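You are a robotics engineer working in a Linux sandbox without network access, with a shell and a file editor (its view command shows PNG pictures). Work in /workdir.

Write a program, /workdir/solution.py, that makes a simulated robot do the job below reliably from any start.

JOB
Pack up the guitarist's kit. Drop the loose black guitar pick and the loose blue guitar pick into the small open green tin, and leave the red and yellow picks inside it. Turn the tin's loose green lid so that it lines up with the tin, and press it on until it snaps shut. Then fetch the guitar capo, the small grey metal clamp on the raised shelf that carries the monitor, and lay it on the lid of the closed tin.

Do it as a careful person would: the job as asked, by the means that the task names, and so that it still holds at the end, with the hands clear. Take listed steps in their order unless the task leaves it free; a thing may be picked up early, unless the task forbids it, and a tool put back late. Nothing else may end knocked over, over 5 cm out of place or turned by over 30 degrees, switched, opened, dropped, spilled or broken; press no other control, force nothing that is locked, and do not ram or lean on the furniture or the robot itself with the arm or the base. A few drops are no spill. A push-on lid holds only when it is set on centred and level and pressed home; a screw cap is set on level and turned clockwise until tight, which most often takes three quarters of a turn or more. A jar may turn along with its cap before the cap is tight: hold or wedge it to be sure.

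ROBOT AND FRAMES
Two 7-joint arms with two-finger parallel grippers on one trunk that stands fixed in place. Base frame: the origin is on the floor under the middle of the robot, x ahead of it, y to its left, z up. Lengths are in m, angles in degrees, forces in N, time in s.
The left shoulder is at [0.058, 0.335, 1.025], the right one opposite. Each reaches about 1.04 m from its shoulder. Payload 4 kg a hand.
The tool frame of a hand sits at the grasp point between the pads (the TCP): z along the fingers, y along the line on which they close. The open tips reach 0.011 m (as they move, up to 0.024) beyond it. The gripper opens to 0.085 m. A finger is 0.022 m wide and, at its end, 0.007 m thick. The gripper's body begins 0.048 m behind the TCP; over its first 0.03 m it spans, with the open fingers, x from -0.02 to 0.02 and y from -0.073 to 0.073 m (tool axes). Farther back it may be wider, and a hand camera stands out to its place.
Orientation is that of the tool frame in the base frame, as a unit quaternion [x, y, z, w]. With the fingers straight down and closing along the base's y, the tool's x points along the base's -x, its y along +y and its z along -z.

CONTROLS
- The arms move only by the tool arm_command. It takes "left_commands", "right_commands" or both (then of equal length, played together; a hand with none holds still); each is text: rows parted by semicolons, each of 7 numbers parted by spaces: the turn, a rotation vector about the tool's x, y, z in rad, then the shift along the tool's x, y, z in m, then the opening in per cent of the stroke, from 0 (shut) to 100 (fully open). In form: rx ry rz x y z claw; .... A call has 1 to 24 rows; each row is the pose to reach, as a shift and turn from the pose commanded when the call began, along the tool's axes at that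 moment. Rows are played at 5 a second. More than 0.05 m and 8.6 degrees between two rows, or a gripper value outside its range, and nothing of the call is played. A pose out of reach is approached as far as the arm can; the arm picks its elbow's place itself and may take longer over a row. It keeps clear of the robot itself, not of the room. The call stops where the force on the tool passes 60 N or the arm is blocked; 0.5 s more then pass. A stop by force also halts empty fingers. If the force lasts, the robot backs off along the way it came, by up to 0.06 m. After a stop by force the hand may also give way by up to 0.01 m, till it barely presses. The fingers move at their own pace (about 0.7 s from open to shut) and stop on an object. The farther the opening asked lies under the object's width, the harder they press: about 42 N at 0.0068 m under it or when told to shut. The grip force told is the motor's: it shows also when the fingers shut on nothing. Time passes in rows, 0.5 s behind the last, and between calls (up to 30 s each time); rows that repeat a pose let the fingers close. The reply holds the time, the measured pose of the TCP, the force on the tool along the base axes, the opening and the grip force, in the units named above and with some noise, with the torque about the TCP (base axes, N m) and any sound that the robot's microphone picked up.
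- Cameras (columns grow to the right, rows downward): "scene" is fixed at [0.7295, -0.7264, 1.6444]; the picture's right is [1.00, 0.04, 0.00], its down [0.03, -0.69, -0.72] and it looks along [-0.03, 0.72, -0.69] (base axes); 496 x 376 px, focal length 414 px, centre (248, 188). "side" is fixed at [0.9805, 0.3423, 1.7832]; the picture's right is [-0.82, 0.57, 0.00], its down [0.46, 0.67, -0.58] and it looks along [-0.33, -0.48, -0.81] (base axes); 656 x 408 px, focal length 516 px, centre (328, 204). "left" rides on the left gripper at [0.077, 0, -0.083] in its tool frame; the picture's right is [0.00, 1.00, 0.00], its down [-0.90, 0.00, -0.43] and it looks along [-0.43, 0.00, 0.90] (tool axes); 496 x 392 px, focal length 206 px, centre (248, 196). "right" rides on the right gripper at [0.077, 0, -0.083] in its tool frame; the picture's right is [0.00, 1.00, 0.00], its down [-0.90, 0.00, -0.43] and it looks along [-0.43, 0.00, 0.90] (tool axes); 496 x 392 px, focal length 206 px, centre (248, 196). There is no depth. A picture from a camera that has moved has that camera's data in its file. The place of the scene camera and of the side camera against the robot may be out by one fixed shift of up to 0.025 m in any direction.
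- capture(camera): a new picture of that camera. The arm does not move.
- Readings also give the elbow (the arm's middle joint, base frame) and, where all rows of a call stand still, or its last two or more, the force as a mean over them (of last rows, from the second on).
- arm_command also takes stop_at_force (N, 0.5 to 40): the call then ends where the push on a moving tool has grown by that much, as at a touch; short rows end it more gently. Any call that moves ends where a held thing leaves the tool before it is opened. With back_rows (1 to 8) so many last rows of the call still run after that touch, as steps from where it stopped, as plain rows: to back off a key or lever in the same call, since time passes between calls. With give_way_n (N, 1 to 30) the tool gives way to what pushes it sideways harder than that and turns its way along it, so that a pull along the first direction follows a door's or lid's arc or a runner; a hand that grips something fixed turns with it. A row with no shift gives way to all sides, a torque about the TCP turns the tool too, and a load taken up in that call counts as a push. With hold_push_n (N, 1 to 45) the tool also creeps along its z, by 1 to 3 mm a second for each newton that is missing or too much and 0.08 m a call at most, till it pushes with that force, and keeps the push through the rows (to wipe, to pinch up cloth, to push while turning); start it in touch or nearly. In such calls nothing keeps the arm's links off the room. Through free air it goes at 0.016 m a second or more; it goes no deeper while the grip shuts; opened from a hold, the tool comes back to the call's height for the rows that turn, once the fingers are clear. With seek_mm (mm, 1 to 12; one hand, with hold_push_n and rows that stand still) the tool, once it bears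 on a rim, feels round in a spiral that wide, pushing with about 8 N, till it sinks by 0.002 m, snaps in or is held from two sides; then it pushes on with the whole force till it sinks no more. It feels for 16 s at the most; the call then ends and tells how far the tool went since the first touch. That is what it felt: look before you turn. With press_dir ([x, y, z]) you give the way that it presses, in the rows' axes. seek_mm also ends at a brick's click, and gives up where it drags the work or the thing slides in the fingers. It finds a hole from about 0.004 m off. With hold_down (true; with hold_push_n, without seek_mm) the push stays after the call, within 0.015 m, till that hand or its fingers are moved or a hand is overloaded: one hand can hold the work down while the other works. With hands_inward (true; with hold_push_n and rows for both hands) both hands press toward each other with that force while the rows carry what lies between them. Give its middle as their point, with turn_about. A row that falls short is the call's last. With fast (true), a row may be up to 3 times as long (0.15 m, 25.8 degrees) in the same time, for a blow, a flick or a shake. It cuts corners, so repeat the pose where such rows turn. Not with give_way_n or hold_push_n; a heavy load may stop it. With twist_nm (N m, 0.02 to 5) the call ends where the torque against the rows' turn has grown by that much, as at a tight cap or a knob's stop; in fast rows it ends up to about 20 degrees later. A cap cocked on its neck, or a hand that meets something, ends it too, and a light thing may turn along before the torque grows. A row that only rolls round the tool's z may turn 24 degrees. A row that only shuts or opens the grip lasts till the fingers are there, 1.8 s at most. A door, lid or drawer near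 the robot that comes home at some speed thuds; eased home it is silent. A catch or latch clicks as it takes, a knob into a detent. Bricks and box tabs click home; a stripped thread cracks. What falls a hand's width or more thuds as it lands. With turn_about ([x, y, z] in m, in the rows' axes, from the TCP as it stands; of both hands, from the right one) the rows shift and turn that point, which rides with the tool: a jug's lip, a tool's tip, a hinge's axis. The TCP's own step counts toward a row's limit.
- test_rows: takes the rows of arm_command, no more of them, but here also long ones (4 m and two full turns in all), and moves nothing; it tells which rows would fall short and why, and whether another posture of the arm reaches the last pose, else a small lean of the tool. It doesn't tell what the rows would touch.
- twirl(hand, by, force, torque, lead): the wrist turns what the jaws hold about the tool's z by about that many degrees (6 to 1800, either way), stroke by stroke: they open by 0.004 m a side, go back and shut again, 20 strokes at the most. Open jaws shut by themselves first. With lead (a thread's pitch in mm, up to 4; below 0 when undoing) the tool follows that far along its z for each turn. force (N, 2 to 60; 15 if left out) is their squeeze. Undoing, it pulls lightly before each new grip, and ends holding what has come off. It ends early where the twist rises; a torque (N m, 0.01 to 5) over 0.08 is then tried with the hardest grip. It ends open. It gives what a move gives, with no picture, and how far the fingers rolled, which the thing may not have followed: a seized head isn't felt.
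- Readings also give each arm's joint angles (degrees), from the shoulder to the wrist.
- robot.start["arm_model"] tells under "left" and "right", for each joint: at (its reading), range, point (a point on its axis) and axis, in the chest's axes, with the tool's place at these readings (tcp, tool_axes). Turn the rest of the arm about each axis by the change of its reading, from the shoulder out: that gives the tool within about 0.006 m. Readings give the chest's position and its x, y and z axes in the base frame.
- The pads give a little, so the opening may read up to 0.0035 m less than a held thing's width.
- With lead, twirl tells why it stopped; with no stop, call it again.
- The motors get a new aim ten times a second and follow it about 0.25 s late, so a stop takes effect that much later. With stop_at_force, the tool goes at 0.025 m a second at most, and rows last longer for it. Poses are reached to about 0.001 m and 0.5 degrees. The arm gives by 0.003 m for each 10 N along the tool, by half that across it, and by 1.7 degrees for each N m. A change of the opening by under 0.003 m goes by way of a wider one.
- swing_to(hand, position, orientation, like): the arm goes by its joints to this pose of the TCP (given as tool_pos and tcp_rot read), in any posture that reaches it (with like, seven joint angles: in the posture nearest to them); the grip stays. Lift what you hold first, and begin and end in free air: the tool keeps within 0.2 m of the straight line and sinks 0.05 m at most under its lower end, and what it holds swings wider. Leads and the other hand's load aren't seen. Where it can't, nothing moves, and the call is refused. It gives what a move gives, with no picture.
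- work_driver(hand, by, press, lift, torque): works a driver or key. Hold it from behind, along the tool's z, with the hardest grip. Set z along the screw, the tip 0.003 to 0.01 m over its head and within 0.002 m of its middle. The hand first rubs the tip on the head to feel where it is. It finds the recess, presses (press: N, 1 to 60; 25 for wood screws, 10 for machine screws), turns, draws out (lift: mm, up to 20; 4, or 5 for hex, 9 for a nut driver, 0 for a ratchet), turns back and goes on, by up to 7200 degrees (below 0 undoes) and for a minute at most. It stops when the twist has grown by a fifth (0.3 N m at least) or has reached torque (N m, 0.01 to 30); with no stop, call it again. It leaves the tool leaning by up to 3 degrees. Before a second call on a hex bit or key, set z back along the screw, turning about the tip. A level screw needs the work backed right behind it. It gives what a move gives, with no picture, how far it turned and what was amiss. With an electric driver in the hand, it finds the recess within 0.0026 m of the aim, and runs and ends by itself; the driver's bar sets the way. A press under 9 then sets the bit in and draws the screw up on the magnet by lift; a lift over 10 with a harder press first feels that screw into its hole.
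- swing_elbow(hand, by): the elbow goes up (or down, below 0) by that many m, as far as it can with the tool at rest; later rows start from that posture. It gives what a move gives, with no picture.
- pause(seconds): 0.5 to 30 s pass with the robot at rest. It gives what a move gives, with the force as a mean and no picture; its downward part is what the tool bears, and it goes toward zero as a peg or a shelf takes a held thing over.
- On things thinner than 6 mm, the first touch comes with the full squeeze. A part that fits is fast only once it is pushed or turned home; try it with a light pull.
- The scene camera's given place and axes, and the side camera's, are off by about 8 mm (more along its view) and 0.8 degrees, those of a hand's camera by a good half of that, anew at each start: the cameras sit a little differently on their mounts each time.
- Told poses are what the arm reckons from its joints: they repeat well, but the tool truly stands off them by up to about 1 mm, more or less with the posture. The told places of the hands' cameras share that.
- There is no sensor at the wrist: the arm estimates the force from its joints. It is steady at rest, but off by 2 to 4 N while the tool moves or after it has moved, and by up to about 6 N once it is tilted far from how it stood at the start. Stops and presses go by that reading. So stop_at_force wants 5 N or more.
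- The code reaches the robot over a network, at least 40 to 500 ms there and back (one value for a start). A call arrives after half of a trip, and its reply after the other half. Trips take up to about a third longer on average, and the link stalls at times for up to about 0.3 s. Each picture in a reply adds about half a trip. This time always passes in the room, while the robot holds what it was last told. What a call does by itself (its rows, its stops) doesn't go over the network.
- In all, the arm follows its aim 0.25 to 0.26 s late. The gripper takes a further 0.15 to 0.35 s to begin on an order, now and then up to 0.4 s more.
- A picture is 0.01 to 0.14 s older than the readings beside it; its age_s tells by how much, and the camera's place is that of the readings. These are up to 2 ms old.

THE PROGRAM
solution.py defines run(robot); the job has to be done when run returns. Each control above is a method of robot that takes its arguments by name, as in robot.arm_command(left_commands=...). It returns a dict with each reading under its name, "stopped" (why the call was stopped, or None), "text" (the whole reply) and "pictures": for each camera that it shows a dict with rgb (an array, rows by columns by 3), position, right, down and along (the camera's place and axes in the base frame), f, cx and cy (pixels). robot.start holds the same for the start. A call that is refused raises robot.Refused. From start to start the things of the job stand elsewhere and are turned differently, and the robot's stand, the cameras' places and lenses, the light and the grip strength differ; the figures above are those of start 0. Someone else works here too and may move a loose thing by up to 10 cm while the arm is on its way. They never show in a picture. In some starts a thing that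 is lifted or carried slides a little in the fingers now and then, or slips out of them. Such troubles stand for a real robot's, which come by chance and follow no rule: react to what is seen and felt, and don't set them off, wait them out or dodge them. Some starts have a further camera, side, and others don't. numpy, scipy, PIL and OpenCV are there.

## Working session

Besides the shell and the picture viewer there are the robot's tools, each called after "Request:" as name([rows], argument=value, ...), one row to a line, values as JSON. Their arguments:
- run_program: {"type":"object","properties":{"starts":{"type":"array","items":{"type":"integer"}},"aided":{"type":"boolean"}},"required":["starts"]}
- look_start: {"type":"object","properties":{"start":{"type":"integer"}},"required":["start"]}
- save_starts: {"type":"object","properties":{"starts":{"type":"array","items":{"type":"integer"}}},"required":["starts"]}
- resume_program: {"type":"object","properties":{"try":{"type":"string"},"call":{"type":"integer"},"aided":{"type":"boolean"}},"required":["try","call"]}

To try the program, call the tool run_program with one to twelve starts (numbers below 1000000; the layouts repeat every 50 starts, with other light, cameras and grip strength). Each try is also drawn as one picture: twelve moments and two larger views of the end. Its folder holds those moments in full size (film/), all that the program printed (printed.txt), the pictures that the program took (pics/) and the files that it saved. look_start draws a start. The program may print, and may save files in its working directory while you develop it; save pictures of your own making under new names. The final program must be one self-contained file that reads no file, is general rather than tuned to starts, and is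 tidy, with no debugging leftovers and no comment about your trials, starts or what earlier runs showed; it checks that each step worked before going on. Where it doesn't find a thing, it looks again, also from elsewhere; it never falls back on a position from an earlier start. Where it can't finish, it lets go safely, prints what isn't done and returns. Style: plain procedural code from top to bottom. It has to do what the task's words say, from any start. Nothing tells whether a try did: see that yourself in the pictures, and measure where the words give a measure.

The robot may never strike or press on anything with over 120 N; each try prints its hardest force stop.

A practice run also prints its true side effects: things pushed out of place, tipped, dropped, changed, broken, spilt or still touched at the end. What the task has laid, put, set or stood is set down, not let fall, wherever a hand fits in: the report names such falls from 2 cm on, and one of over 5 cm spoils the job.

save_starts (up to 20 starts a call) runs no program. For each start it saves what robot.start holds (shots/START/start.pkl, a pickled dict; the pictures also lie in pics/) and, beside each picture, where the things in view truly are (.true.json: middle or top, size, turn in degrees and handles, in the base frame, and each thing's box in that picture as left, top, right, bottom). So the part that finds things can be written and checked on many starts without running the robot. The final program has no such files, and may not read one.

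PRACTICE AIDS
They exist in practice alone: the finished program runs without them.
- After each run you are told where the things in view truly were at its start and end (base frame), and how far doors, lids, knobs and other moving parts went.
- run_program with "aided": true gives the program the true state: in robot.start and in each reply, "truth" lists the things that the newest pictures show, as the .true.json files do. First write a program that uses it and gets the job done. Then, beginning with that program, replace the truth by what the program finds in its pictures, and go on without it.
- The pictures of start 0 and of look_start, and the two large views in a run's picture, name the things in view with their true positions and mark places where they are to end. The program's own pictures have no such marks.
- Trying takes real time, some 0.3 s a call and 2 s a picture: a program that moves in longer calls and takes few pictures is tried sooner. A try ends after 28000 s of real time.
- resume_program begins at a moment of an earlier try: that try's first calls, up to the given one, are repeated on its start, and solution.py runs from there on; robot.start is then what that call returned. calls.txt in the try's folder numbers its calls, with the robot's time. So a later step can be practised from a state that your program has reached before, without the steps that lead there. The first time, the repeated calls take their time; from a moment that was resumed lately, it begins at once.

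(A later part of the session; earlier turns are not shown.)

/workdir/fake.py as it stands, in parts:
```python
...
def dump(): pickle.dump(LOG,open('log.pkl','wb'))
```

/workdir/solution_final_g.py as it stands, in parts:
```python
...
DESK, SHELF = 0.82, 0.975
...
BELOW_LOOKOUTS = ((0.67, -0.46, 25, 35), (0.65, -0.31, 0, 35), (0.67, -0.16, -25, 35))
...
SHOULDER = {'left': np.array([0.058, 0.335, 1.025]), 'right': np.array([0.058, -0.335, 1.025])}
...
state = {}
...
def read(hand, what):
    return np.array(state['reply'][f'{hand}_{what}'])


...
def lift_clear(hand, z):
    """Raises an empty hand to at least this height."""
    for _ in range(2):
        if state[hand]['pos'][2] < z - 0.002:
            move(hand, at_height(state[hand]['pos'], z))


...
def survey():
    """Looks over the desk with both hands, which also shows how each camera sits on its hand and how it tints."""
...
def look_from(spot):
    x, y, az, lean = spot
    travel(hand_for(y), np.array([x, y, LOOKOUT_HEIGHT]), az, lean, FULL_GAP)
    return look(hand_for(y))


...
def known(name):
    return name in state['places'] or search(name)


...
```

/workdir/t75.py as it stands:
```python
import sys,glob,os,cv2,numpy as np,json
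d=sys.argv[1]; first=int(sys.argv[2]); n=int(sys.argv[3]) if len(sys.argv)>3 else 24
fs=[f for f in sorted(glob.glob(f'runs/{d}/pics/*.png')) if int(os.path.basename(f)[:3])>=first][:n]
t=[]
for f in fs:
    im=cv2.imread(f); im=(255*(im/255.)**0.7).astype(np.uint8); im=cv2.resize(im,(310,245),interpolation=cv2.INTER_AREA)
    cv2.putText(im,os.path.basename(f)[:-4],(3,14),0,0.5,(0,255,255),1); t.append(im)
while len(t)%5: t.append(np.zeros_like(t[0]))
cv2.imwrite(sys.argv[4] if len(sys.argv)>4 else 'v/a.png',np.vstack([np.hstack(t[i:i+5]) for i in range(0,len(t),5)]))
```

Request:
run_program(starts=[1119,1120,940,927,838], aided=true)

```text
start 1119: the program ran to its end; ended at 246 s after 114 calls; force stops 0; side effects: none; picture: runs/118_start1119/film.png
truly, at the start (base frame, m): guitar pick middle [0.543, -0.126, 0.821], turned 87.0 degrees; pick tin middle [0.574, 0.046, 0.83], turned 3.0 degrees; guitar pick middle [0.685, 0.013, 0.821], turned -73.0 degrees; guitar capo middle [0.988, -0.358, 0.987], turned -93.0 degrees; tin lid middle [0.63, 0.15, 0.824], turned -90.0 degrees; guitar pick middle [0.575, 0.065, 0.825], turned 93.0 degrees; guitar pick middle [0.577, 0.029, 0.825], turned 93.0 degrees; fn key middle [0.71, -0.204, 0.827], slid to -0.0 (shut 0.0, open 0.002); alt key middle [0.71, -0.227, 0.827], slid to -0.0 (shut 0.0, open 0.002); ctrl key middle [0.71, -0.178, 0.827], slid to -0.0 (shut 0.0, open 0.002)
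truly, at the end (base frame, m): guitar pick middle [0.582, 0.043, 0.825], turned 149.0 degrees; pick tin middle [0.582, 0.044, 0.83], turned 4.0 degrees; guitar pick middle [0.583, 0.042, 0.827], turned -29.0 degrees; guitar capo middle [0.583, 0.046, 0.852], turned -69.0 degrees; tin lid middle [0.582, 0.044, 0.838], turned -176.0 degrees; gel wrist rest middle [0.596, -0.66, 0.828]; keypad zero key middle [0.71, -0.522, 0.827], slid to -0.0 (shut 0.0, open 0.002); menu key middle [0.71, -0.382, 0.827], slid to -0.0 (shut 0.0, open 0.002); second alt key middle [0.71, -0.359, 0.827], slid to -0.0 (shut 0.0, open 0.002); second shift key middle [0.728, -0.414, 0.827], slid to -0.0 (shut 0.0, open 0.002); keypad enter key middle [0.719, -0.567, 0.827], slid to -0.0 (shut 0.0, open 0.002); slash key middle [0.728, -0.38, 0.827], slid to -0.0 (shut 0.0, open 0.002); dot key middle [0.728, -0.361, 0.827], slid to -0.0 (shut 0.0, open 0.002); instant print middle [0.825, 0.422, 0.981], turned -86.0 degrees; comma key middle [0.728, -0.343, 0.827], slid to -0.0 (shut 0.0, open 0.002); enter key middle [0.746, -0.419, 0.827], slid to -0.0 (shut 0.0, open 0.002)
truly, parts that move: fn key slides from 0 (shut) to 2 (open) mm: -0 at the start, -0 to -0 on the way, -0 at the end; alt key slides from 0 (shut) to 2 (open) mm: -0 at the start, -0 to -0 on the way, -0 at the end; ctrl key slides from 0 (shut) to 2 (open) mm: -0 at the start, -0 to -0 on the way, -0 at the end; back arrow key slides from 0 (shut) to 2 (open) mm: -0 at the start, -0 to -0 on the way, -0 at the end; down arrow key slides from 0 (shut) to 2 (open) mm: -0 at the start, -0 to -0 on the way, -0 at the end; second ctrl key slides from 0 (shut) to 2 (open) mm: -0 at the start, -0 to -0 on the way, -0 at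 the end; forward arrow key slides from 0 (shut) to 2 (open) mm: -0 at the start, -0 to -0 on the way, -0 at the end; second fn key slides from 0 (shut) to 2 (open) mm: -0 at the start, -0 to -0 on the way, -0 at the end
Done.

start 1120: the program ran to its end; ended at 195 s after 104 calls; force stops 0; side effects: none; picture: runs/118_start1120/film.png
truly, at the start (base frame, m): guitar pick middle [0.693, -0.114, 0.821], turned -68.0 degrees; pick tin middle [0.749, 0.109, 0.83], turned 19.0 degrees; guitar pick middle [0.701, 0.288, 0.821], turned 111.0 degrees; guitar capo middle [0.988, -0.358, 0.987], turned -93.0 degrees; tin lid middle [0.63, 0.15, 0.824], turned -90.0 degrees; pop filter middle [0.378, -0.915, 1.02], turned to -0.0 degrees (shut 0.0, open -60.0); gel wrist rest middle [0.596, -0.66, 0.828]
truly, at the end (base frame, m): guitar pick middle [0.758, 0.107, 0.826], turned -17.0 degrees; pick tin middle [0.756, 0.109, 0.83], turned 20.0 degrees; guitar pick middle [0.756, 0.109, 0.827], turned 161.0 degrees; guitar capo middle [0.756, 0.113, 0.852], turned -69.0 degrees; tin lid middle [0.756, 0.109, 0.838], turned -160.0 degrees; gel wrist rest middle [0.596, -0.66, 0.828]; back arrow key middle [0.71, -0.453, 0.827], slid to -0.0 (shut 0.0, open 0.002); down arrow key middle [0.71, -0.471, 0.827], slid to -0.0 (shut 0.0, open 0.002); forward arrow key middle [0.71, -0.49, 0.827], slid to -0.0 (shut 0.0, open 0.002); second ctrl key middle [0.71, -0.426, 0.827], slid to -0.0 (shut 0.0, open 0.002); second fn key middle [0.71, -0.403, 0.827], slid to -0.0 (shut 0.0, open 0.002); keypad zero key middle [0.71, -0.522, 0.827], slid to -0.0 (shut 0.0, open 0.002); menu key middle [0.71, -0.382, 0.827], slid to -0.0 (shut 0.0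, open 0.002); second alt key middle [0.71, -0.359, 0.827], slid to -0.0 (shut 0.0, open 0.002); up arrow key middle [0.728, -0.471, 0.827], slid to -0.0 (shut 0.0, open 0.002); second shift key middle [0.728, -0.414, 0.827], slid to -0.0 (shut 0.0, open 0.002)
truly, parts that move: pop filter turns from 0 (shut) to -60 (open) degrees: -0 at the start, -0 to -0 on the way, -0 at the end; down arrow key slides from 0 (shut) to 2 (open) mm: -0 at the start, -0 to -0 on the way, -0 at the end; back arrow key slides from 0 (shut) to 2 (open) mm: -0 at the start, -0 to -0 on the way, -0 at the end; forward arrow key slides from 0 (shut) to 2 (open) mm: -0 at the start, -0 to -0 on the way, -0 at the end; second ctrl key slides from 0 (shut) to 2 (open) mm: -0 at the start, -0 to -0 on the way, -0 at the end; keypad zero key slides from 0 (shut) to 2 (open) mm: -0 at the start, -0 to -0 on the way, -0 at the end; second fn key slides from 0 (shut) to 2 (open) mm: -0 at the start, -0 to -0 on the way, -0 at the end; menu key slides from 0 (shut) to 2 (open) mm: -0 at the start, -0 to -0 on the way, -0 at the end
Done.

start 940: the program ran to its end; ended at 224 s after 111 calls; force stops 0; side effects: none; picture: runs/118_start940/film.png
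truly, at the start (base frame, m): guitar pick middle [0.521, -0.133, 0.821], turned 3.0 degrees; pick tin middle [0.756, 0.096, 0.83], turned -8.0 degrees; guitar pick middle [0.713, 0.232, 0.821], turned 165.0 degrees; guitar capo middle [0.988, -0.358, 0.987], turned -93.0 degrees; tin lid middle [0.63, 0.15, 0.824], turned -90.0 degrees; fn key middle [0.71, -0.204, 0.827], slid to -0.0 (shut 0.0, open 0.002); ctrl key middle [0.71, -0.178, 0.827], slid to -0.0 (shut 0.0, open 0.002); alt key middle [0.71, -0.227, 0.827], slid to -0.0 (shut 0.0, open 0.002)
truly, at the end (base frame, m): guitar pick middle [0.764, 0.091, 0.825], turned 31.0 degrees; pick tin middle [0.762, 0.092, 0.83], turned -9.0 degrees; guitar pick middle [0.763, 0.091, 0.826], turned 160.0 degrees; guitar capo middle [0.765, 0.095, 0.852], turned -70.0 degrees; tin lid middle [0.762, 0.092, 0.838], turned -10.0 degrees; gel wrist rest middle [0.596, -0.66, 0.828]; back arrow key middle [0.71, -0.453, 0.827], slid to -0.0 (shut 0.0, open 0.002); down arrow key middle [0.71, -0.471, 0.827], slid to -0.0 (shut 0.0, open 0.002); forward arrow key middle [0.71, -0.49, 0.827], slid to -0.0 (shut 0.0, open 0.002); second ctrl key middle [0.71, -0.426, 0.827], slid to -0.0 (shut 0.0, open 0.002); second fn key middle [0.71, -0.403, 0.827], slid to -0.0 (shut 0.0, open 0.002); keypad zero key middle [0.71, -0.522, 0.827], slid to -0.0 (shut 0.0, open 0.002); menu key middle [0.71, -0.382, 0.827], slid to -0.0 (shut 0.0, open 0.002); keypad dot key middle [0.71, -0.549, 0.827], slid to -0.0 (shut 0.0, open 0.002); second alt key middle [0.71, -0.359, 0.827], slid to -0.0 (shut 0.0, open 0.002); up arrow key middle [0.728, -0.471, 0.827], slid to -0.0 (shut 0.0, open 0.002)
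truly, parts that move: fn key slides from 0 (shut) to 2 (open) mm: -0 at the start, -0 to -0 on the way, -0 at the end; ctrl key slides from 0 (shut) to 2 (open) mm: -0 at the start, -0 to -0 on the way, -0 at the end; alt key slides from 0 (shut) to 2 (open) mm: -0 at the start, -0 to -0 on the way, -0 at the end; back arrow key slides from 0 (shut) to 2 (open) mm: -0 at the start, -0 to -0 on the way, -0 at the end; down arrow key slides from 0 (shut) to 2 (open) mm: -0 at the start, -0 to -0 on the way, -0 at the end; second ctrl key slides from 0 (shut) to 2 (open) mm: -0 at the start, -0 to -0 on the way, -0 at the end; forward arrow key slides from 0 (shut) to 2 (open) mm: -0 at the start, -0 to -0 on the way, -0 at the end; second fn key slides from 0 (shut) to 2 (open) mm: -0 at the start, -0 to -0 on the way, -0 at the end
Done.

start 927: the program ran to its end; ended at 434 s after 220 calls; force stops 0; side effects: none; picture: runs/118_start927/film.png
truly, at the start (base frame, m): guitar pick middle [0.808, -0.057, 0.821], turned -62.0 degrees; pick tin middle [0.634, 0.3, 0.83], turned -125.0 degrees; guitar pick middle [0.54, 0.082, 0.821], turned 88.0 degrees; guitar capo middle [0.988, -0.308, 0.987], turned -93.0 degrees; tin lid middle [0.63, 0.2, 0.824], turned -90.0 degrees
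truly, at the end (base frame, m): guitar pick middle [0.64, 0.304, 0.825], turned -2.0 degrees; pick tin middle [0.641, 0.305, 0.83], turned -123.0 degrees; guitar pick middle [0.643, 0.306, 0.826], turned -180.0 degrees; guitar capo middle [0.636, 0.306, 0.852], turned -20.0 degrees; tin lid middle [0.641, 0.305, 0.838], turned -123.0 degrees; gel wrist rest middle [0.596, -0.61, 0.828]; guitar pick middle [0.626, 0.313, 0.825], turned -33.0 degrees; guitar pick middle [0.656, 0.294, 0.825], turned -33.0 degrees; pop filter middle [0.378, -0.865, 1.02], turned to -0.0 degrees (shut 0.0, open -60.0); second shift key middle [0.728, -0.364, 0.827], slid to -0.0 (shut 0.0, open 0.002); instant print middle [0.825, 0.472, 0.981], turned -86.0 degrees
truly, parts that move: keypad zero key slides from 0 (shut) to 2 (open) mm: -0 at the start, -0 to -0 on the way, -0 at the end; keypad dot key slides from 0 (shut) to 2 (open) mm: -0 at the start, -0 to -0 on the way, -0 at the end; second ctrl key slides from 0 (shut) to 2 (open) mm: -0 at the start, -0 to -0 on the way, -0 at the end; pop filter turns from 0 (shut) to -60 (open) degrees: -0 at the start, -0 to -0 on the way, -0 at the end; keypad enter key slides from 0 (shut) to 2 (open) mm: -0 at the start, -0 to -0 on the way, -0 at the end; second shift key slides from 0 (shut) to 2 (open) mm: -0 at the start, -0 to -0 on the way, -0 at the end; second alt key slides from 0 (shut) to 2 (open) mm: -0 at the start, -0 to -0 on the way, -0 at the end; input load knob turns from 0 (shut) to 270 (open) degrees: 190 at the start, 190 to 190 on the way, 190 at the end
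Done.

start 838: the program ran to its end; ended at 229 s after 122 calls; force stops 0; side effects: none; picture: runs/118_start838/film.png
truly, at the start (base frame, m): guitar pick middle [0.646, -0.024, 0.821], turned 84.0 degrees; pick tin middle [0.809, -0.03, 0.83], turned -176.0 degrees; guitar pick middle [0.869, 0.281, 0.821], turned 162.0 degrees; guitar capo middle [0.988, -0.308, 0.987], turned -93.0 degrees; tin lid middle [0.63, 0.2, 0.824], turned -90.0 degrees
truly, at the end (base frame, m): guitar pick middle [0.796, -0.029, 0.826], turned 37.0 degrees; pick tin middle [0.795, -0.031, 0.83], turned -162.0 degrees; guitar pick middle [0.795, -0.03, 0.827], turned 169.0 degrees; guitar capo middle [0.796, -0.029, 0.853], turned -69.0 degrees; tin lid middle [0.796, -0.031, 0.839], turned -162.0 degrees; gel wrist rest middle [0.596, -0.61, 0.828]; pop filter middle [0.378, -0.865, 1.02], turned to -0.0 degrees (shut 0.0, open -60.0); keypad zero key middle [0.71, -0.472, 0.827], slid to -0.0 (shut 0.0, open 0.002); back arrow key middle [0.71, -0.403, 0.827], slid to -0.0 (shut 0.0, open 0.002); second ctrl key middle [0.71, -0.376, 0.827], slid to -0.0 (shut 0.0, open 0.002); second fn key middle [0.71, -0.353, 0.827], slid to -0.0 (shut 0.0, open 0.002); menu key middle [0.71, -0.332, 0.827], slid to -0.0 (shut 0.0, open 0.002); second shift key middle [0.728, -0.364, 0.827], slid to -0.0 (shut 0.0, open 0.002); second alt key middle [0.71, -0.309, 0.827], slid to -0.0 (shut 0.0, open 0.002); instant print middle [0.825, 0.472, 0.981], turned -86.0 degrees; slash key middle [0.728, -0.33, 0.827], slid to -0.0 (shut 0.0, open 0.002)
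truly, parts that move: down arrow key slides from 0 (shut) to 2 (open) mm: -0 at the start, -0 to -0 on the way, -0 at the end; back arrow key slides from 0 (shut) to 2 (open) mm: -0 at the start, -0 to -0 on the way, -0 at the end; second ctrl key slides from 0 (shut) to 2 (open) mm: -0 at the start, -0 to -0 on the way, -0 at the end; pop filter turns from 0 (shut) to -60 (open) degrees: -0 at the start, -0 to -0 on the way, -0 at the end; second fn key slides from 0 (shut) to 2 (open) mm: -0 at the start, -0 to -0 on the way, -0 at the end; keypad enter key slides from 0 (shut) to 2 (open) mm: -0 at the start, -0 to -0 on the way, -0 at the end; up arrow key slides from 0 (shut) to 2 (open) mm: -0 at the start, -0 to -0 on the way, -0 at the end; menu key slides from 0 (shut) to 2 (open) mm: -0 at the start, -0 to -0 on the way, -0 at the end
Done.
```

```bash
cd /workdir && for s in 1119 1120 940; do echo == $s; grep -v '^  [lr] t=' runs/118_start$s/trace.txt | grep 'LAID\|FALLEN\|DRAW\|SNAP\|PINCH\|CARRIED' | cut -c1-160; done; echo == 927; grep -v '^  [lr] t=' runs/118_start927/trace.txt | grep 'LAID\|FALLEN\|DRAW\|SNAP\|PINCH\|CARRIED\|CAPO\|TURN\|LID' | cut -c1-160; grep -c 'DRAW' runs/116_*/trace.txt; cat e34.py
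```

```text
== 1119
PINCH black ('right', 0, 90, 17) False
PINCH black ('left', 0, -90, 17) True
CARRIED black True
PINCH blue ('left', 0, 90, 17) True
CARRIED blue True
SNAP True
LAID True
== 1120
PINCH black ('left', 0, 90, 23) True
CARRIED black True
PINCH blue ('left', 0, -90, 17) True
CARRIED blue True
SNAP True
LAID True
== 940
PINCH black ('right', 0, 90, 17) True
CARRIED black True
PINCH blue ('left', 0, -90, 17) True
CARRIED blue True
SNAP True
LAID True
== 927
PINCH black ('left', 0, 90, 42) False
PINCH black ('left', 0, 90, 35) True
CARRIED black True
PINCH blue ('left', 0, -90, 17) True
CARRIED blue False
PINCH blue ('left', 0, -90, 17) True
CARRIED blue True
LID ('left', np.float64(0.0), np.float64(-32.65625), 12)
SNAP True
CAPO [  0.9894  -0.3114   0.991  357.5      1.    ] ('right', 0, 55)
LAID False
CAPO [ 0.6258 -0.0339  0.836  40.375   1.    ] ('right', 0, 30)
LAID False
FALLEN [(0.0010755, array([  0.6326,  -0.0772,   0.836 , 179.8941,   0.    ]))]
CAPO [  0.6326  -0.0772   0.836  179.8941   0.    ] ('left', 90, 58)
CAPO [ 0.6128 -0.0502  0.836  44.625   1.    ] ('left', 270, 20)
LAID False
CAPO [ 0.5854  0.0328  0.836  26.25    1.    ] ('right', 0, 30)
LAID False
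CAPO [ 0.5835  0.0298  0.836  24.4375  1.    ] ('right', 0, 30)
LAID False
CAPO [ 0.5609  0.0155  0.836  55.125   1.    ] ('left', 270, 20)
LAID False
CAPO [ 0.5603  0.1517  0.836  62.5     1.    ] ('left', 270, 20)
LAID True
runs/116_start14/trace.txt:0
runs/116_start22/trace.txt:0
runs/116_start3/trace.txt:0
runs/116_start31/trace.txt:0
runs/116_start35/trace.txt:0
runs/116_start46/trace.txt:0
runs/116_start6/trace.txt:0
runs/116_start8/trace.txt:0
runs/116_start927/trace.txt:0
runs/116_start940/trace.txt:0

def pack(todo):
    for h in SHOULDER:
        state[h]['gap'] = float(read(h, 'finger_gap')); lift_clear(h, DESK + 0.1)
    state.update(loose=[], cover='closed tin', lid_handled=True)
    survey()
    print('RESULT', known('closed tin') and lay_capo())
```

```bash
cd /workdir && sed -n '/^def patches/,$p' seeing.py; sed -n 80,125p runs/114_start1120/calls.txt | tr '\n' ';'; cat fake.py
```

```text
def patches(points, mask, least, most=1):
    """The points (x, y) of each patch of a mask whose area lies between these bounds."""
    count, labels = cv2.connectedComponents(mask)
    found = [points[labels == label] for label in range(1, count)]
    return [patch for patch in found if least < len(patch) * CELL ** 2 < most]


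def colours_at(view, points, place):
    """The colours of those points of a thing that can be seen."""
    colours = sample(view, to_pixels(view, points, place[None]), 0.8).reshape(-1, 3)
    return colours[np.isfinite(colours[:, 0])]


def sharp_edges(view, outline, place):
    return any_contrast(edge_steps(view, to_pixels(view, outline, place[None]), 0.8))[0]


def find_picks(view, z, area, least):
    """The black and blue picks that a view shows at this height, as (quality, name, place)."""
    outline, found = pick_outline(), []
    points, colours = from_above(view, z, area)
    spots = (blurred(colours, 0.003) - blurred(colours, 0.011)) * np.isfinite(colours)
    dark, bluish = -spots[..., 0], spots[..., 1] + spots[..., 2]
    for seed in [seed for cue in (dark, bluish) for seed in peaks(points, cue, 0.08, 0.009, 40)]:
        place, steps = fit_outline(view, outline, 0, any_contrast, [*seed, z, 0],
                                   (0.006, 0.006, 0, 60), (0.002, 0.002, 1, 12))
        if np.mean(any_contrast(steps) > 0.7) < 0.7:
            continue
        # The outline nearly repeats every third of a turn about its centroid.
        thirds = [place + [*(0.0026 * (unit(place[3] + turn) - unit(place[3]))), turn] for turn in (0, 120, -120)]
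        fits = [fit_outline(view, outline, 0, any_contrast, guess, (0.002, 0.002, 0, 8), (0.001, 0.001, 1, 4))
                for guess in thirds]
        place, steps = max(fits, key=lambda fit: edge_score(sharp_edges(view, outline, fit[0])))
        inner, outer = (colours_at(view, np.multiply.outer(scales, outline), place)
                        for scales in ((0.2, 0.45, 0.7), (1.5, 1.7)))
        if np.isnan(steps).mean() > 0.15 or min(len(inner), len(outer)) < 10 or not area[0][0] < place[0] < area[0][1]:
            continue
        colour, ground = np.median(inner, axis=0), np.median(outer, axis=0)
        unevenness = np.percentile(any_contrast(inner - colour), 80) + np.median(any_contrast(outer - ground))
        quality = np.nanpercentile(any_contrast(steps), 15) / (unevenness + 0.3)
        if colour[1] > 0.15 or (colour[0] > ground[0] and colour[2] > 0):
            found.append((quality, 'blue', place))
        elif colour[1] > -0.35 and colour[2] > -0.55 and colour[0] < ground[0] + 0.1:
            found.append((quality, 'black', place))
    return [pick for pick in found if pick[0] > least]


def fit_box(view, name, guess, spans, steps, least_seen, slope=(0, 0), enough=1):
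    """The green box near a guess, as a list of one (quality, name, place) or of none."""
    outline = rectangle(SIZES[name])
    outline = np.dstack([outline, outline @ slope])
    # The closed tin's wall may look like the desk, which leaves the edge of its top to go by.
    for height in (SIZES[name][2], 0) if name == 'closed tin' else (SIZES[name][2],):
        place, edges = fit_outline(view, outline, height, box_contrast, guess, spans, steps)
        seen = np.isfinite(edges[:, 1]).mean()
        good, green = (box_contrast(edges) > 1.3).mean(), (green_contrast(edges) > 1.3).mean()
        if seen > least_seen and good > min(0.84 * seen, enough) and green > 0.55 * seen:
            return [(good, name, place)]
    return []


def plausible(boxes, vivid_points):
    """Those boxes that stand clear of keys and furniture, and show the red or yellow pick only if they are the tin."""
    return [(quality, name, place) for quality, name, place in boxes
            if all(outside(place, *thing) > 0.02 for thing in furniture() + state['keyboard'])
            and (name == 'tin') == (outside(vivid_points, place, TIN) < (-0.006 if name == 'tin' else -0.018)).any()]


def find_boxes(view):
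    """The open tin, told by its red and yellow picks, and the lid or the closed tin."""
    points, colours = from_above(view, DESK + 0.012, np.add(WORK_AREA, (-0.06, 0.02)))
    shown = np.isfinite(colours[..., 1])
    if shown.mean() < 0.01:
        return []
    vivid = shown & (blurred(np.maximum(-colours[..., 1], -colours[..., 2]), 0.003) > 0.55)
    green = shown & (blurred(colours[..., 1], 0.002) > np.percentile(colours[shown, 1], 35) + 0.13)
    seeds = list(peaks(points, blurred(green | vivid, 0.018), 0.45, 0.03, 6))
    may_lean = state['cover'] == 'lid' and state['lid_handled']
    if may_lean and 'tin' in state['places']:
        off_tin = outside(points, state['places']['tin'], TIN) > 0.004
        beside = peaks(points, blurred(green & off_tin, 0.018), 0.45, 0.03, 6)
        seeds += [seed for seed in beside if all(apart(seed, other) > 0.01 for other in seeds)]
    found = []
    for seed in seeds:
        name = 'tin' if vivid[np.linalg.norm(points - seed, axis=-1) < 0.038].any() else state['cover']
        box = fit_box(view, name, [*seed, DESK + SIZES[name][2], 0], (0.024, 0.024, 0, 90), (0.003, 0.003, 1, 5), 0.65)
        box = plausible(box, points[vivid])
        if may_lean and (not box or name == 'lid' and on_tin(box[0][2])):
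            box = [fit for z, slope in LID_RESTS
                   for fit in fit_box(view, 'lid', [*seed, DESK + z, 0],
                                      (0.032, 0.032, 0, 90), (0.004, 0.004, 1, 6), 0.65, slope)]
            box = plausible(box, points[vivid])
            box = [fit for fit in box if (fit[2][2] > DESK + 0.01) == on_tin(fit[2])] or box
        found += box
    return found


def key_patches(view):
    """The points (x, y) of each large bluish and busy patch on the desk."""
    points, colours = from_above(view, KEYS, WORK_AREA)
    busy = blurred(abs(colours[..., 0] - blurred(colours[..., 0], 0.004)), 0.008) > 0.13
    keys = busy & (blurred(colours[..., 2], 0.004) > -0.05) & (blurred(colours[..., 1], 0.004) < 0.04)
    return patches(points, cv2.morphologyEx(keys.astype(np.uint8), cv2.MORPH_OPEN, np.ones((21, 21))), 0.006)


def find_keyboard(views):
    """The keyboard, of which the left end shows, as a list of one (place, size) or of none."""
    patch = max((patch for view in views for patch in key_patches(view)), key=len, default=None)
    if patch is None:
        return []
    (near, _), (far, left) = patch.min(axis=0), patch.max(axis=0)
    return [(np.array([(near + far) / 2, left - KEYBOARD_LENGTH / 2, KEYS, 0]), (far - near, KEYBOARD_LENGTH))]


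def outline_guesses(view, outline, plain, z, area):
    """Places where an outline lies on edges and the plain points lie on none, out of a whole area and all headings."""
    points, colours = from_above(view, z, area)
    slope_x, slope_y = np.gradient(cv2.GaussianBlur(colours, (0, 0), 0.7), axis=(0, 1))
    edges = [np.log1p(np.minimum(any_contrast(2 * (slope_y * x - slope_x * y)), 3) ** 2)
             for x, y, _ in map(unit, range(0, 180, 10))]
    edges = [np.pad(cv2.GaussianBlur(np.nan_to_num(edge, nan=0.7).astype(np.float32), (0, 0), 0.8), 45)
             for edge in edges]
    rows, columns = points.shape[:2]
    totals = np.zeros((72, rows, columns), np.float32)
    for turn, total in enumerate(totals):
        axes = level_axes(5 * turn)
        terms = [((a + b) / 2, np.degrees(np.arctan2(*(b - a)[::-1])), 1) for a, b in outline[..., :2] @ axes]
        for point, direction, weight in terms + [(point, 5 * turn, -1) for point in plain @ axes]:
            row, column = np.round(point / CELL).astype(int) + 45
            total += weight * edges[round(direction / 10) % 18][row:row + rows, column:column + columns]
    places = np.dstack([points, np.full((rows, columns), z), 5 * totals.argmax(axis=0)])
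    return peaks(places, totals.max(axis=0), 0.85 * len(outline), 0.008, 16)


def find_capo(view, z, area, least=1.52):
    """The capo with its bar's top at this height. Its heading is from bar to frame; a fifth number is 1 if upright."""
    bar = np.array([(across - CAPO_MIDDLE, along)
                    for across in (-0.003, 0, 0.003) for along in np.linspace(-0.028, 0.028, 29)])
    dim, found = np.median(view['image'][..., 0]) - 0.6, []
    for upright in (True,) if z > SHELF else (True, False):
        outline = capo_outline(upright)
        lever = np.linspace((0.0165, 0, -0.006), (0.0125, 0.028, -0.006), 15) * (1 if upright else [1, -1, -1.2])
        for guess in outline_guesses(view, outline, bar[29:58:2], z, area):
            place, _ = fit_outline(view, outline, 0, any_contrast, guess, (0.004, 0.004, 0, 4), (0.002, 0.002, 1, 2))
            colours, on_lever = colours_at(view, bar, place), colours_at(view, lever, place)
            if len(colours) < 40 or len(on_lever) < 4:
                continue
            grey = np.median(colours, axis=0)
            smooth = (np.percentile(abs(np.diff(colours[:, 0])), 80) < 0.2
                      and abs(np.diff(on_lever[:, 0])).mean() < 0.123)
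            just_keys = on_keys(place, 0.01) and (grey[0] < dim or np.median(on_lever[:, 2]) > 0.15)
            quality = edge_score(np.minimum(sharp_edges(view, outline, place), 3))
            if quality > least and smooth and -0.2 < grey[1] < 0.01 and grey[2] > -0.3 and not just_keys:
                found.append((quality + 0.1 * upright, 'capo', np.append(place, upright)))
    return found


def find_fallen(earlier_views, later_views):
    """Sightings of the capo, however it lies, as what is new in views from the same poses; it counts as overturned."""
    changes = []
    for pair in zip(earlier_views, later_views):
        (points, earlier), (_, later) = (from_above(view, DESK + 0.018, BELOW_SHELF) for view in pair)
        change = any_contrast(later - earlier - np.nanmedian(later - earlier, axis=(0, 1)))
        changes.append(np.where(np.isfinite(change), blurred(np.minimum(change, 8), 0.002), np.nan))
    changed = (np.fmin.reduce(changes) > 3) & (np.isfinite(changes).sum(axis=0) > 1)
    mask, found = cv2.morphologyEx(changed.astype(np.uint8), cv2.MORPH_CLOSE, np.ones((7, 7))), []
    for patch in patches(points, mask, 0.0008, 0.0055):
        across = heading_to((0, 0), np.linalg.eigh(np.cov(patch.T))[1][:, 0])
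        found.append((len(patch), 'capo', np.array([*patch.mean(axis=0), DESK + BAR[2], across, 0])))
    return found


def best(found, name):
    """The place of the surest sighting of a thing, or None."""
    sightings = [sighting for sighting in found if sighting[1] == name]
    return max(sightings, key=lambda sighting: sighting[0])[2] if sightings else None
80 147.5 s arm_command;81 149.7 s arm_command;82 151.1 s arm_command;83 152.3 s arm_command;84 152.5 s capture;85 153.7 s arm_command;86 157.9 s arm_command;87 161.1 s arm_command;88 161.2 s capture;89 163.2 s arm_command;90 163.3 s capture;91 165.1 s arm_command;92 167.4 s arm_command;93 169.2 s arm_command;94 171.4 s arm_command;95 174.0 s arm_command;96 175.0 s arm_command;97 176.0 s arm_command;98 176.1 s capture;99 178.0 s arm_command;100 180.3 s arm_command;101 181.9 s arm_command;102 183.4 s arm_command;103 185.8 s arm_command;104 187.0 s arm_command;105 188.2 s arm_command;106 188.3 s capture;107 190.2 s arm_command;108 190.3 s capture;109 192.7 s arm_command;110 192.8 s capture;111 194.8 s arm_command;112 194.9 s capture;113 199.8 s arm_command;114 200.0 s capture;115 205.5 s arm_command;116 205.6 s capture;117 211.0 s arm_command;118 211.1 s capture;119 216.5 s arm_command;120 216.6 s capture;121 221.4 s arm_command;122 221.5 s capture;123 226.3 s arm_command;124 226.4 s capture;125 232.1 s arm_command;import pickle,sys
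np.set_printoptions(precision=4,suppress=True,linewidth=200)
LOG=[]; TXT=open('trace.txt','w')
def say(*a): print(*a,file=TXT,flush=True)
def trace(hand,goal,options):
    r=state['reply']; ax=goal[1]; az=np.degrees(np.arctan2(ax[0,1],-ax[1,1])); goal=np.array([*goal[0],az,np.degrees(np.arctan2(ax[:,2]@unit(az),-ax[2,2]))])
    if r.get('truth'): state['truth']=r['truth']
    extra=[l for l in r['text'].split('\n') if not l.startswith(('left','right','chest','time','stopped'))]
    st=r['stopped'] and ('TOUCH' if 'as much as was asked' in r['stopped'] else r['stopped'][:110])
    say('  %s t=%.0f'%(hand[0],r['time']),goal[:3],'%.0f %.0f'%tuple(goal[3:]),'err',((tcp(hand)-goal[:3])*1000).round(1),'F',r[hand+'_force'],'g',r[hand+'_finger_gap'],r[hand+'_finger_force'],st or '',extra or '',{k:v for k,v in options.items() if k!='press_dir'} or '','J',[round(a) for a in r[hand+'_joint angles']])
def log_view(hand,picture,reply):
    if 'heard' in reply.get('text',''): say('CAPTURE HEARD',reply['text'])
    f=sys._getframe(2); tag=f.f_code.co_name
    if tag=='look': tag=f.f_back.f_code.co_name
    if tag=='look_from': tag=f.f_back.f_back.f_code.co_name
    if tag=='look_past_capo': tag='bring_capo'
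    LOG.append(dict(pic=picture,hand=hand,tag=tag,gap=float(read(hand,'finger_gap')),force=float(read(hand,'finger_force')),pose=tool_pose(hand),truth=state.get('truth'),mount=state[hand].get('mount'),cast=state[hand].get('cast'),places={k:v.copy() for k,v in state['places'].items()}))
    say('LOOK',len(LOG)-1,hand,tag)
def report(seen):
    for n,p in seen.items():
        msg=''
        ts=[t for t in state.get('truth') or [] if t['name']=={'tin':'pick tin','lid':'tin lid','closed tin':'tin lid','capo':'guitar capo'}.get(n,'guitar pick')]
        if ts and p is not None:
            t=min(ts,key=lambda t:apart(t['centre'],p)); pick=t['name']=='guitar pick'
            msg='off %s z %.1f turn %.1f tilt %s'%(((p[:2]-t['centre'][:2])*1000).round(1),(p[2]-t['foot_top_z'][1])*1000,wrap(p[3]-t['yaw']+(90 if pick else -90),360 if pick or n=='capo' else 180),t['tilt'])
        say('   saw',n,p,msg)
def dump(): pickle.dump(LOG,open('log.pkl','wb'))
```

```bash
cd /workdir && awk '/^CAPO/{f=1} f' runs/118_start927/trace.txt | sed 's/ J \[.*//; s/err \[[^]]*\] //' | grep -v 'saw\|^LOOK' | cut -c1-210 | head -120
```

```text
CAPO [  0.9894  -0.3114   0.991  357.5      1.    ] ('right', 0, 55)
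  r t=215 [ 0.9483 -0.3096  1.0251] -2 55 F [-0.4, -1.7, 0.2] g 0.0851 0.1   
  r t=218 [ 0.9613 -0.308   1.0171] -4 55 F [-2.0, -0.4, -0.6] g 0.0851 0.1   {'stop_at_force': 8}
ROUTE [array([ 0.   ,  0.   , -0.022])] True
  r t=221 [ 0.9613 -0.308   0.9951] -4 55 F [-0.2, -1.6, -0.4] g 0.0851 0.1   {'stop_at_force': 5}
  r t=223 [ 0.9613 -0.308   0.9951] -4 55 F [-0.2, -1.5, 0.3] g 0.074 33.2   
  r t=224 [ 0.9613 -0.308   1.0071] -4 55 F [-0.1, -2.4, 0.1] g 0.074 32.3   
  r t=226 [ 0.84   -0.308   1.0071] 0 55 F [0.7, -2.0, 0.4] g 0.074 33.1   
  r t=228 [ 0.84   -0.308   0.8901] 0 55 F [-0.8, -1.2, -0.4] g 0.074 32.7   
  r t=231 [ 0.66   -0.29    0.8901] 4 55 F [0.4, -2.8, 0.5] g 0.074 32.7   
  r t=235 [0.5535 0.2009 0.8901] 50 55 F [-1.5, -0.8, 0.4] g 0.0551 0.1 stopped in row 17 (right hand): the held thing left the tool; the commanded pose is now the measured one  
LAID False
  r t=236 [0.5837 0.0581 0.8896] 36 55 F [-0.6, -0.5, 0.2] g 0.071 0.0   
SEARCH capo [0.5848 0.0569 0.8902]
  r t=237 [0.5837 0.0581 0.9   ] 36 55 F [-0.7, -1.2, -0.1] g 0.071 0.1   
  r t=242 [ 0.4  -0.46  1.1 ] 0 15 F [0.3, -2.1, 1.1] g 0.071 0.0   
UNWIND right None [-11.6  -3.2  14.2 101.4  -6.   68.3  27.3]
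  l t=248 [0.52  0.12  0.955] -30 20 F [0.2, 1.3, -1.9] g 0.0851 0.0   
CAPO [ 0.6258 -0.0339  0.836  40.375   1.    ] ('right', 0, 30)
  l t=256 [0.4  0.46 1.1 ] 0 15 F [-1.1, 0.4, -2.7] g 0.0851 0.1   
  r t=260 [ 0.6008 -0.0552  0.89  ] 40 30 F [-0.9, -0.8, -0.5] g 0.0851 0.0   
  r t=262 [ 0.6008 -0.0552  0.8712] 40 30 F [-1.0, -1.0, -0.5] g 0.0851 0.1   
  r t=264 [ 0.6137 -0.0509  0.8632] 40 30 F [-1.1, 0.2, -1.1] g 0.0851 0.1   {'stop_at_force': 8}
  r t=266 [ 0.6137 -0.0509  0.8412] 40 30 F [0.1, -0.5, 0.1] g 0.0851 0.0   {'stop_at_force': 5}
  r t=268 [ 0.6137 -0.0509  0.8412] 40 30 F [-0.9, -1.5, 2.9] g 0.074 33.2   
  r t=270 [ 0.6137 -0.0509  0.8532] 40 30 F [-0.7, -2.0, 0.6] g 0.074 33.1   
  r t=271 [ 0.6137 -0.0509  0.8912] 40 30 F [-0.1, -0.4, -0.5] g 0.0551 0.0   
LAID False
  r t=273 [ 0.6137 -0.0509  0.8912] 40 30 F [0.1, -0.1, -0.4] g 0.071 0.0   
SEARCH capo [ 0.6139 -0.0508  0.8917]
  r t=276 [ 0.67  -0.46   0.955] 25 35 F [-1.6, -1.1, 0.6] g 0.0851 0.0   
  r t=278 [ 0.65  -0.31   0.955] -0 35 F [-1.1, -2.1, 0.8] g 0.0851 0.0   
  r t=281 [ 0.67  -0.16   0.955] -25 35 F [0.7, -1.6, 1.0] g 0.0851 0.1   
FALLEN [(0.0010755, array([  0.6326,  -0.0772,   0.836 , 179.8941,   0.    ]))]
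CAPO [  0.6326  -0.0772   0.836  179.8941   0.    ] ('left', 90, 58)
  r t=285 [ 0.4  -0.46  1.1 ] 0 15 F [1.1, 0.0, 0.3] g 0.0851 0.1   
UNWIND right None [ -9.2  -3.4  16.4 101.7  -5.9  68.   27.2]
  l t=292 [ 0.6352 -0.0502  0.89  ] -90 58 F [2.1, -1.0, -0.7] g 0.0851 0.0   
  l t=294 [ 0.6352 -0.0502  0.8725] -90 58 F [0.2, -1.5, 0.1] g 0.0851 0.0   
CAPO [ 0.6128 -0.0502  0.836  44.625   1.    ] ('left', 270, 20)
  l t=296 [ 0.6352 -0.0502  0.89  ] -90 58 F [0.9, -2.0, -1.5] g 0.0851 0.1   
  l t=299 [ 0.6026 -0.0435  0.89  ] -45 20 F [1.2, 1.0, -1.7] g 0.0851 0.1   
  l t=300 [ 0.6026 -0.0435  0.8755] -45 20 F [0.4, 0.0, -2.2] g 0.0851 0.0   
  l t=303 [ 0.6147 -0.056   0.8675] -45 20 F [-1.1, 0.3, -2.1] g 0.0851 0.1   {'stop_at_force': 8}
  l t=305 [ 0.6147 -0.056   0.8455] -45 20 F [0.5, 0.2, -1.6] g 0.0851 0.1   {'stop_at_force': 5}
  l t=308 [ 0.6147 -0.056   0.8455] -45 20 F [-0.3, 1.0, 5.4] g 0.0451 32.0   
  l t=310 [ 0.6147 -0.056   0.8575] -45 20 F [0.3, 1.2, -1.9] g 0.0451 31.7   
  l t=312 [ 0.6147 -0.056   0.8955] -45 20 F [1.0, 0.6, -3.7] g 0.0451 31.5   
  l t=314 [0.553  0.3649 0.8955] -26 20 F [0.2, 1.2, -0.7] g 0.01 0.1 stopped in row 10 (left hand): the held thing left the tool; the commanded pose is now the measured one  
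LAID False
  l t=316 [0.5861 0.1338 0.8962] -36 20 F [1.0, 1.6, -1.8] g 0.0259 0.0   
SEARCH capo [0.5854 0.1319 0.8963]
  l t=317 [0.52  0.12  0.955] -30 20 F [-0.3, -0.6, -1.8] g 0.0851 0.2   
CAPO [ 0.5854  0.0328  0.836  26.25    1.    ] ('right', 0, 30)
  l t=324 [0.4  0.46 1.1 ] 0 15 F [0.2, 0.6, -1.5] g 0.0851 0.2   
UNWIND left None [  2.4  -4.2  26.8 102.   -4.4  67.8  25.8]
  r t=332 [0.556  0.0183 0.89  ] 26 30 F [-1.5, -1.6, 0.0] g 0.0851 0.0   
  r t=334 [0.556  0.0183 0.8712] 26 30 F [0.8, -0.9, 0.1] g 0.0851 0.2   
  r t=336 [0.5677 0.0241 0.8632] 25 30 F [-1.2, -1.1, 0.6] g 0.0851 0.1   {'stop_at_force': 8}
  r t=338 [0.5677 0.0241 0.8412] 25 30 F [-1.5, -1.6, 2.4] g 0.0851 0.1   {'stop_at_force': 5}
  r t=340 [0.5677 0.0241 0.8412] 25 30 F [-1.5, -1.7, 2.8] g 0.074 32.6   
  r t=342 [0.5677 0.0241 0.8532] 25 30 F [-1.5, -0.9, -0.1] g 0.074 32.5   
  r t=343 [0.5677 0.0241 0.8912] 25 30 F [-0.5, 0.0, 0.6] g 0.0551 0.0   
LAID False
  r t=345 [0.5677 0.0241 0.8912] 25 30 F [-0.6, 0.1, 0.7] g 0.071 0.0   
SEARCH capo [0.5683 0.0238 0.8912]
  r t=347 [ 0.47  -0.03   0.955] 0 25 F [-1.1, -0.8, -0.7] g 0.0851 0.0   
CAPO [ 0.5835  0.0298  0.836  24.4375  1.    ] ('right', 0, 30)
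  r t=352 [0.5536 0.0162 0.89  ] 24 30 F [0.0, 0.5, 0.9] g 0.0851 0.2   
  r t=353 [0.5536 0.0162 0.8712] 24 30 F [-1.2, -0.2, -1.0] g 0.0851 0.1   
  r t=356 [0.5675 0.0239 0.8632] 24 30 F [-1.1, -2.0, 0.3] g 0.0851 0.0   {'stop_at_force': 8}
  r t=358 [0.5675 0.0239 0.8412] 24 30 F [0.4, -2.0, 1.1] g 0.0851 0.1   {'stop_at_force': 5}
  r t=360 [0.5675 0.0239 0.8412] 24 30 F [-0.5, -1.9, 1.1] g 0.074 32.6   
  r t=361 [0.5675 0.0239 0.8532] 24 30 F [-0.2, -1.0, -0.1] g 0.074 33.1   
  r t=363 [0.5675 0.0239 0.8912] 24 30 F [-0.8, -1.2, -1.6] g 0.0551 0.1   
LAID False
  r t=365 [0.5675 0.0239 0.8912] 24 30 F [-0.7, -1.3, -2.0] g 0.071 0.1   
SEARCH capo [0.5685 0.0235 0.8913]
  r t=366 [ 0.47  -0.03   0.955] 0 25 F [-1.4, -0.7, 0.2] g 0.0851 0.0   
CAPO [ 0.5609  0.0155  0.836  55.125   1.    ] ('left', 270, 20)
  r t=373 [ 0.4  -0.46  1.1 ] 0 15 F [1.7, 0.9, 0.2] g 0.0851 0.0   
UNWIND right None [ -4.1  -3.8  21.2 102.1  -5.4  67.7  26.9]
  l t=380 [0.5497 0.0202 0.89  ] -35 20 F [-0.6, 0.1, -2.7] g 0.0851 0.1   
  l t=382 [0.5497 0.0202 0.8755] -35 20 F [0.7, 0.5, -2.2] g 0.0851 0.0   
  l t=384 [0.5636 0.0118 0.8675] -35 20 F [-0.1, 0.9, -1.7] g 0.0851 0.1   {'stop_at_force': 8}
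  l t=387 [0.5636 0.0118 0.8455] -35 20 F [-0.8, 0.6, 0.1] g 0.0851 0.1   {'stop_at_force': 5}
  l t=388 [0.5636 0.0118 0.8455] -35 20 F [-0.9, 1.2, 0.8] g 0.0525 32.1   
  l t=390 [0.5636 0.0118 0.8575] -35 20 F [-1.2, -0.3, -2.8] g 0.0525 32.2   
  l t=392 [0.5636 0.0118 0.8955] -35 20 F [0.0, 0.5, -3.6] g 0.0525 32.3   
  l t=394 [0.553  0.3649 0.8955] -26 20 F [0.7, 2.5, -1.4] g 0.0089 0.2 stopped in row 8 (left hand): the held thing left the tool; the commanded pose is now the measured one  
LAID False
  l t=396 [0.5603 0.1515 0.8961] -31 20 F [0.4, 1.0, -1.4] g 0.0252 0.1   
SEARCH capo [0.5596 0.1484 0.8958]
  l t=398 [0.52  0.12  0.955] -30 20 F [-1.2, 0.7, -2.2] g 0.0851 0.0   
CAPO [ 0.5603  0.1517  0.836  62.5     1.    ] ('left', 270, 20)
  l t=403 [0.5486 0.1549 0.89  ] -28 20 F [-1.7, 1.1, -1.8] g 0.0851 0.0   
  l t=404 [0.5486 0.1549 0.8755] -28 20 F [-1.1, 0.9, 1.1] g 0.0851 0.0   
  l t=407 [0.5647 0.1535 0.8675] -26 20 F [-1.0, 1.7, -1.9] g 0.0851 0.1   {'stop_at_force': 8}
  l t=409 [0.5647 0.1535 0.8455] -26 20 F [0.9, 0.0, -1.7] g 0.0851 0.1   {'stop_at_force': 5}
  l t=411 [0.5647 0.1535 0.8455] -26 20 F [1.8, -0.7, -0.2] g 0.0514 29.9   
  l t=413 [0.5647 0.1535 0.8575] -26 20 F [0.3, 1.7, -3.4] g 0.0451 30.7   
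  l t=415 [0.5647 0.1535 0.8955] -26 20 F [0.2, 1.4, -2.9] g 0.0451 31.0   
  l t=418 [0.553  0.3649 0.8955] -26 20 F [0.7, -1.2, -1.4] g 0.0451 30.7   
  l t=420 [0.6429 0.3022 0.8955] -20 20 F [-0.6, 1.6, -2.2] g 0.0451 30.6   
  l t=423 [0.6429 0.3022 0.8615] -20 20 F [1.7, 0.4, -1.0] g 0.0451 31.5 TOUCH  {'stop_at_force': 5}
  l t=424 [0.6429 0.3022 0.8615] -21 20 F [1.8, 0.6, -1.3] g 0.0451 30.7 TOUCH  {'stop_at_force': 5}
  l t=426 [0.6429 0.3022 0.8615] -21 20 F [0.6, 0.7, -0.2] g 0.0451 30.2 TOUCH  {'stop_at_force': 5}
LAID True
  l t=428 [0.6437 0.2977 0.8754] -21 20 F [0.8, 1.7, -1.7] g 0.0607 0.0   
  l t=428 [0.6437 0.2977 0.89  ] -21 20 F [1.3, 1.2, -2.8] g 0.0607 0.1   
  l t=431 [0.6437 0.2977 0.9   ] -21 20 F [-0.7, 0.1, -2.8] g 0.0607 0.0   
  l t=434 [0.4  0.46 1.1 ] 0 15 F [0.4, 1.1, -3.8] g 0.0607 0.0   
```

```bash
cd /workdir && cat exp.sh && python3 t75.py 114_start1120 100 6 v/a.png; cat > e38.py <<'EOF'

def pack(todo):
    for h in SHOULDER:
        state[h]['gap'] = float(read(h, 'finger_gap')); lift_clear(h, DESK + 0.1)
    state.update(loose=[], cover='closed tin', lid_handled=True)
    survey()
    known('closed tin')
    keep = dict(below_shelf=[look_from(spot) for spot in BELOW_LOOKOUTS], keyboard=state['keyboard'], places=state['places'],
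                hands={h: dict(mount=state[h]['mount'], cast=state[h]['cast']) for h in SHOULDER})
    pickle.dump(keep, open('keep.pkl', 'wb'))
EOF
./exp.sh e38.py
```

```text
#!/bin/sh
cd /workdir; cat motion.py fake.py seeing.py job.py $1 > solution.py; python3 -m py_compile solution.py
```

Request:
resume_program(try="114_start1120", call=86, aided=true)

```text
start 1120: the program ran to its end; ended at 189 s after 21 calls; force stops 0; side effects: none; picture: runs/119_start1120/film.png
truly, at the start (base frame, m): guitar pick middle [0.693, -0.114, 0.821], turned -68.0 degrees; pick tin middle [0.749, 0.109, 0.83], turned 19.0 degrees; guitar pick middle [0.701, 0.288, 0.821], turned 111.0 degrees; guitar capo middle [0.988, -0.358, 0.987], turned -93.0 degrees; tin lid middle [0.63, 0.15, 0.824], turned -90.0 degrees; pop filter middle [0.378, -0.915, 1.02], turned to -0.0 degrees (shut 0.0, open -60.0); gel wrist rest middle [0.596, -0.66, 0.828]
truly, at the end (base frame, m): guitar pick middle [0.759, 0.106, 0.826], turned -17.0 degrees; pick tin middle [0.755, 0.109, 0.83], turned 19.0 degrees; guitar pick middle [0.755, 0.108, 0.827], turned 162.0 degrees; guitar capo middle [0.988, -0.358, 0.987], turned -93.0 degrees; tin lid middle [0.755, 0.109, 0.838], turned -161.0 degrees; gel wrist rest middle [0.596, -0.66, 0.828]; back arrow key middle [0.71, -0.453, 0.827], slid to -0.0 (shut 0.0, open 0.002); down arrow key middle [0.71, -0.471, 0.827], slid to -0.0 (shut 0.0, open 0.002); forward arrow key middle [0.71, -0.49, 0.827], slid to -0.0 (shut 0.0, open 0.002); second ctrl key middle [0.71, -0.426, 0.827], slid to -0.0 (shut 0.0, open 0.002); second fn key middle [0.71, -0.403, 0.827], slid to -0.0 (shut 0.0, open 0.002); keypad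 zero key middle [0.71, -0.522, 0.827], slid to -0.0 (shut 0.0, open 0.002); menu key middle [0.71, -0.382, 0.827], slid to -0.0 (shut 0.0, open 0.002); second alt key middle [0.71, -0.359, 0.827], slid to -0.0 (shut 0.0, open 0.002); up arrow key middle [0.728, -0.471, 0.827], slid to -0.0 (shut 0.0, open 0.002); second shift key middle [0.728, -0.414, 0.827], slid to -0.0 (shut 0.0, open 0.002)
truly, parts that move: pop filter turns from 0 (shut) to -60 (open) degrees: -0 at the start, -0 to -0 on the way, -0 at the end; down arrow key slides from 0 (shut) to 2 (open) mm: -0 at the start, -0 to -0 on the way, -0 at the end; back arrow key slides from 0 (shut) to 2 (open) mm: -0 at the start, -0 to -0 on the way, -0 at the end; forward arrow key slides from 0 (shut) to 2 (open) mm: -0 at the start, -0 to -0 on the way, -0 at the end; second ctrl key slides from 0 (shut) to 2 (open) mm: -0 at the start, -0 to -0 on the way, -0 at the end; keypad zero key slides from 0 (shut) to 2 (open) mm: -0 at the start, -0 to -0 on the way, -0 at the end; second fn key slides from 0 (shut) to 2 (open) mm: -0 at the start, -0 to -0 on the way, -0 at the end; menu key slides from 0 (shut) to 2 (open) mm: -0 at the start, -0 to -0 on the way, -0 at the end
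Not done: black pick into the tin, blue pick into the tin, lid pressed on, capo on the lid
```

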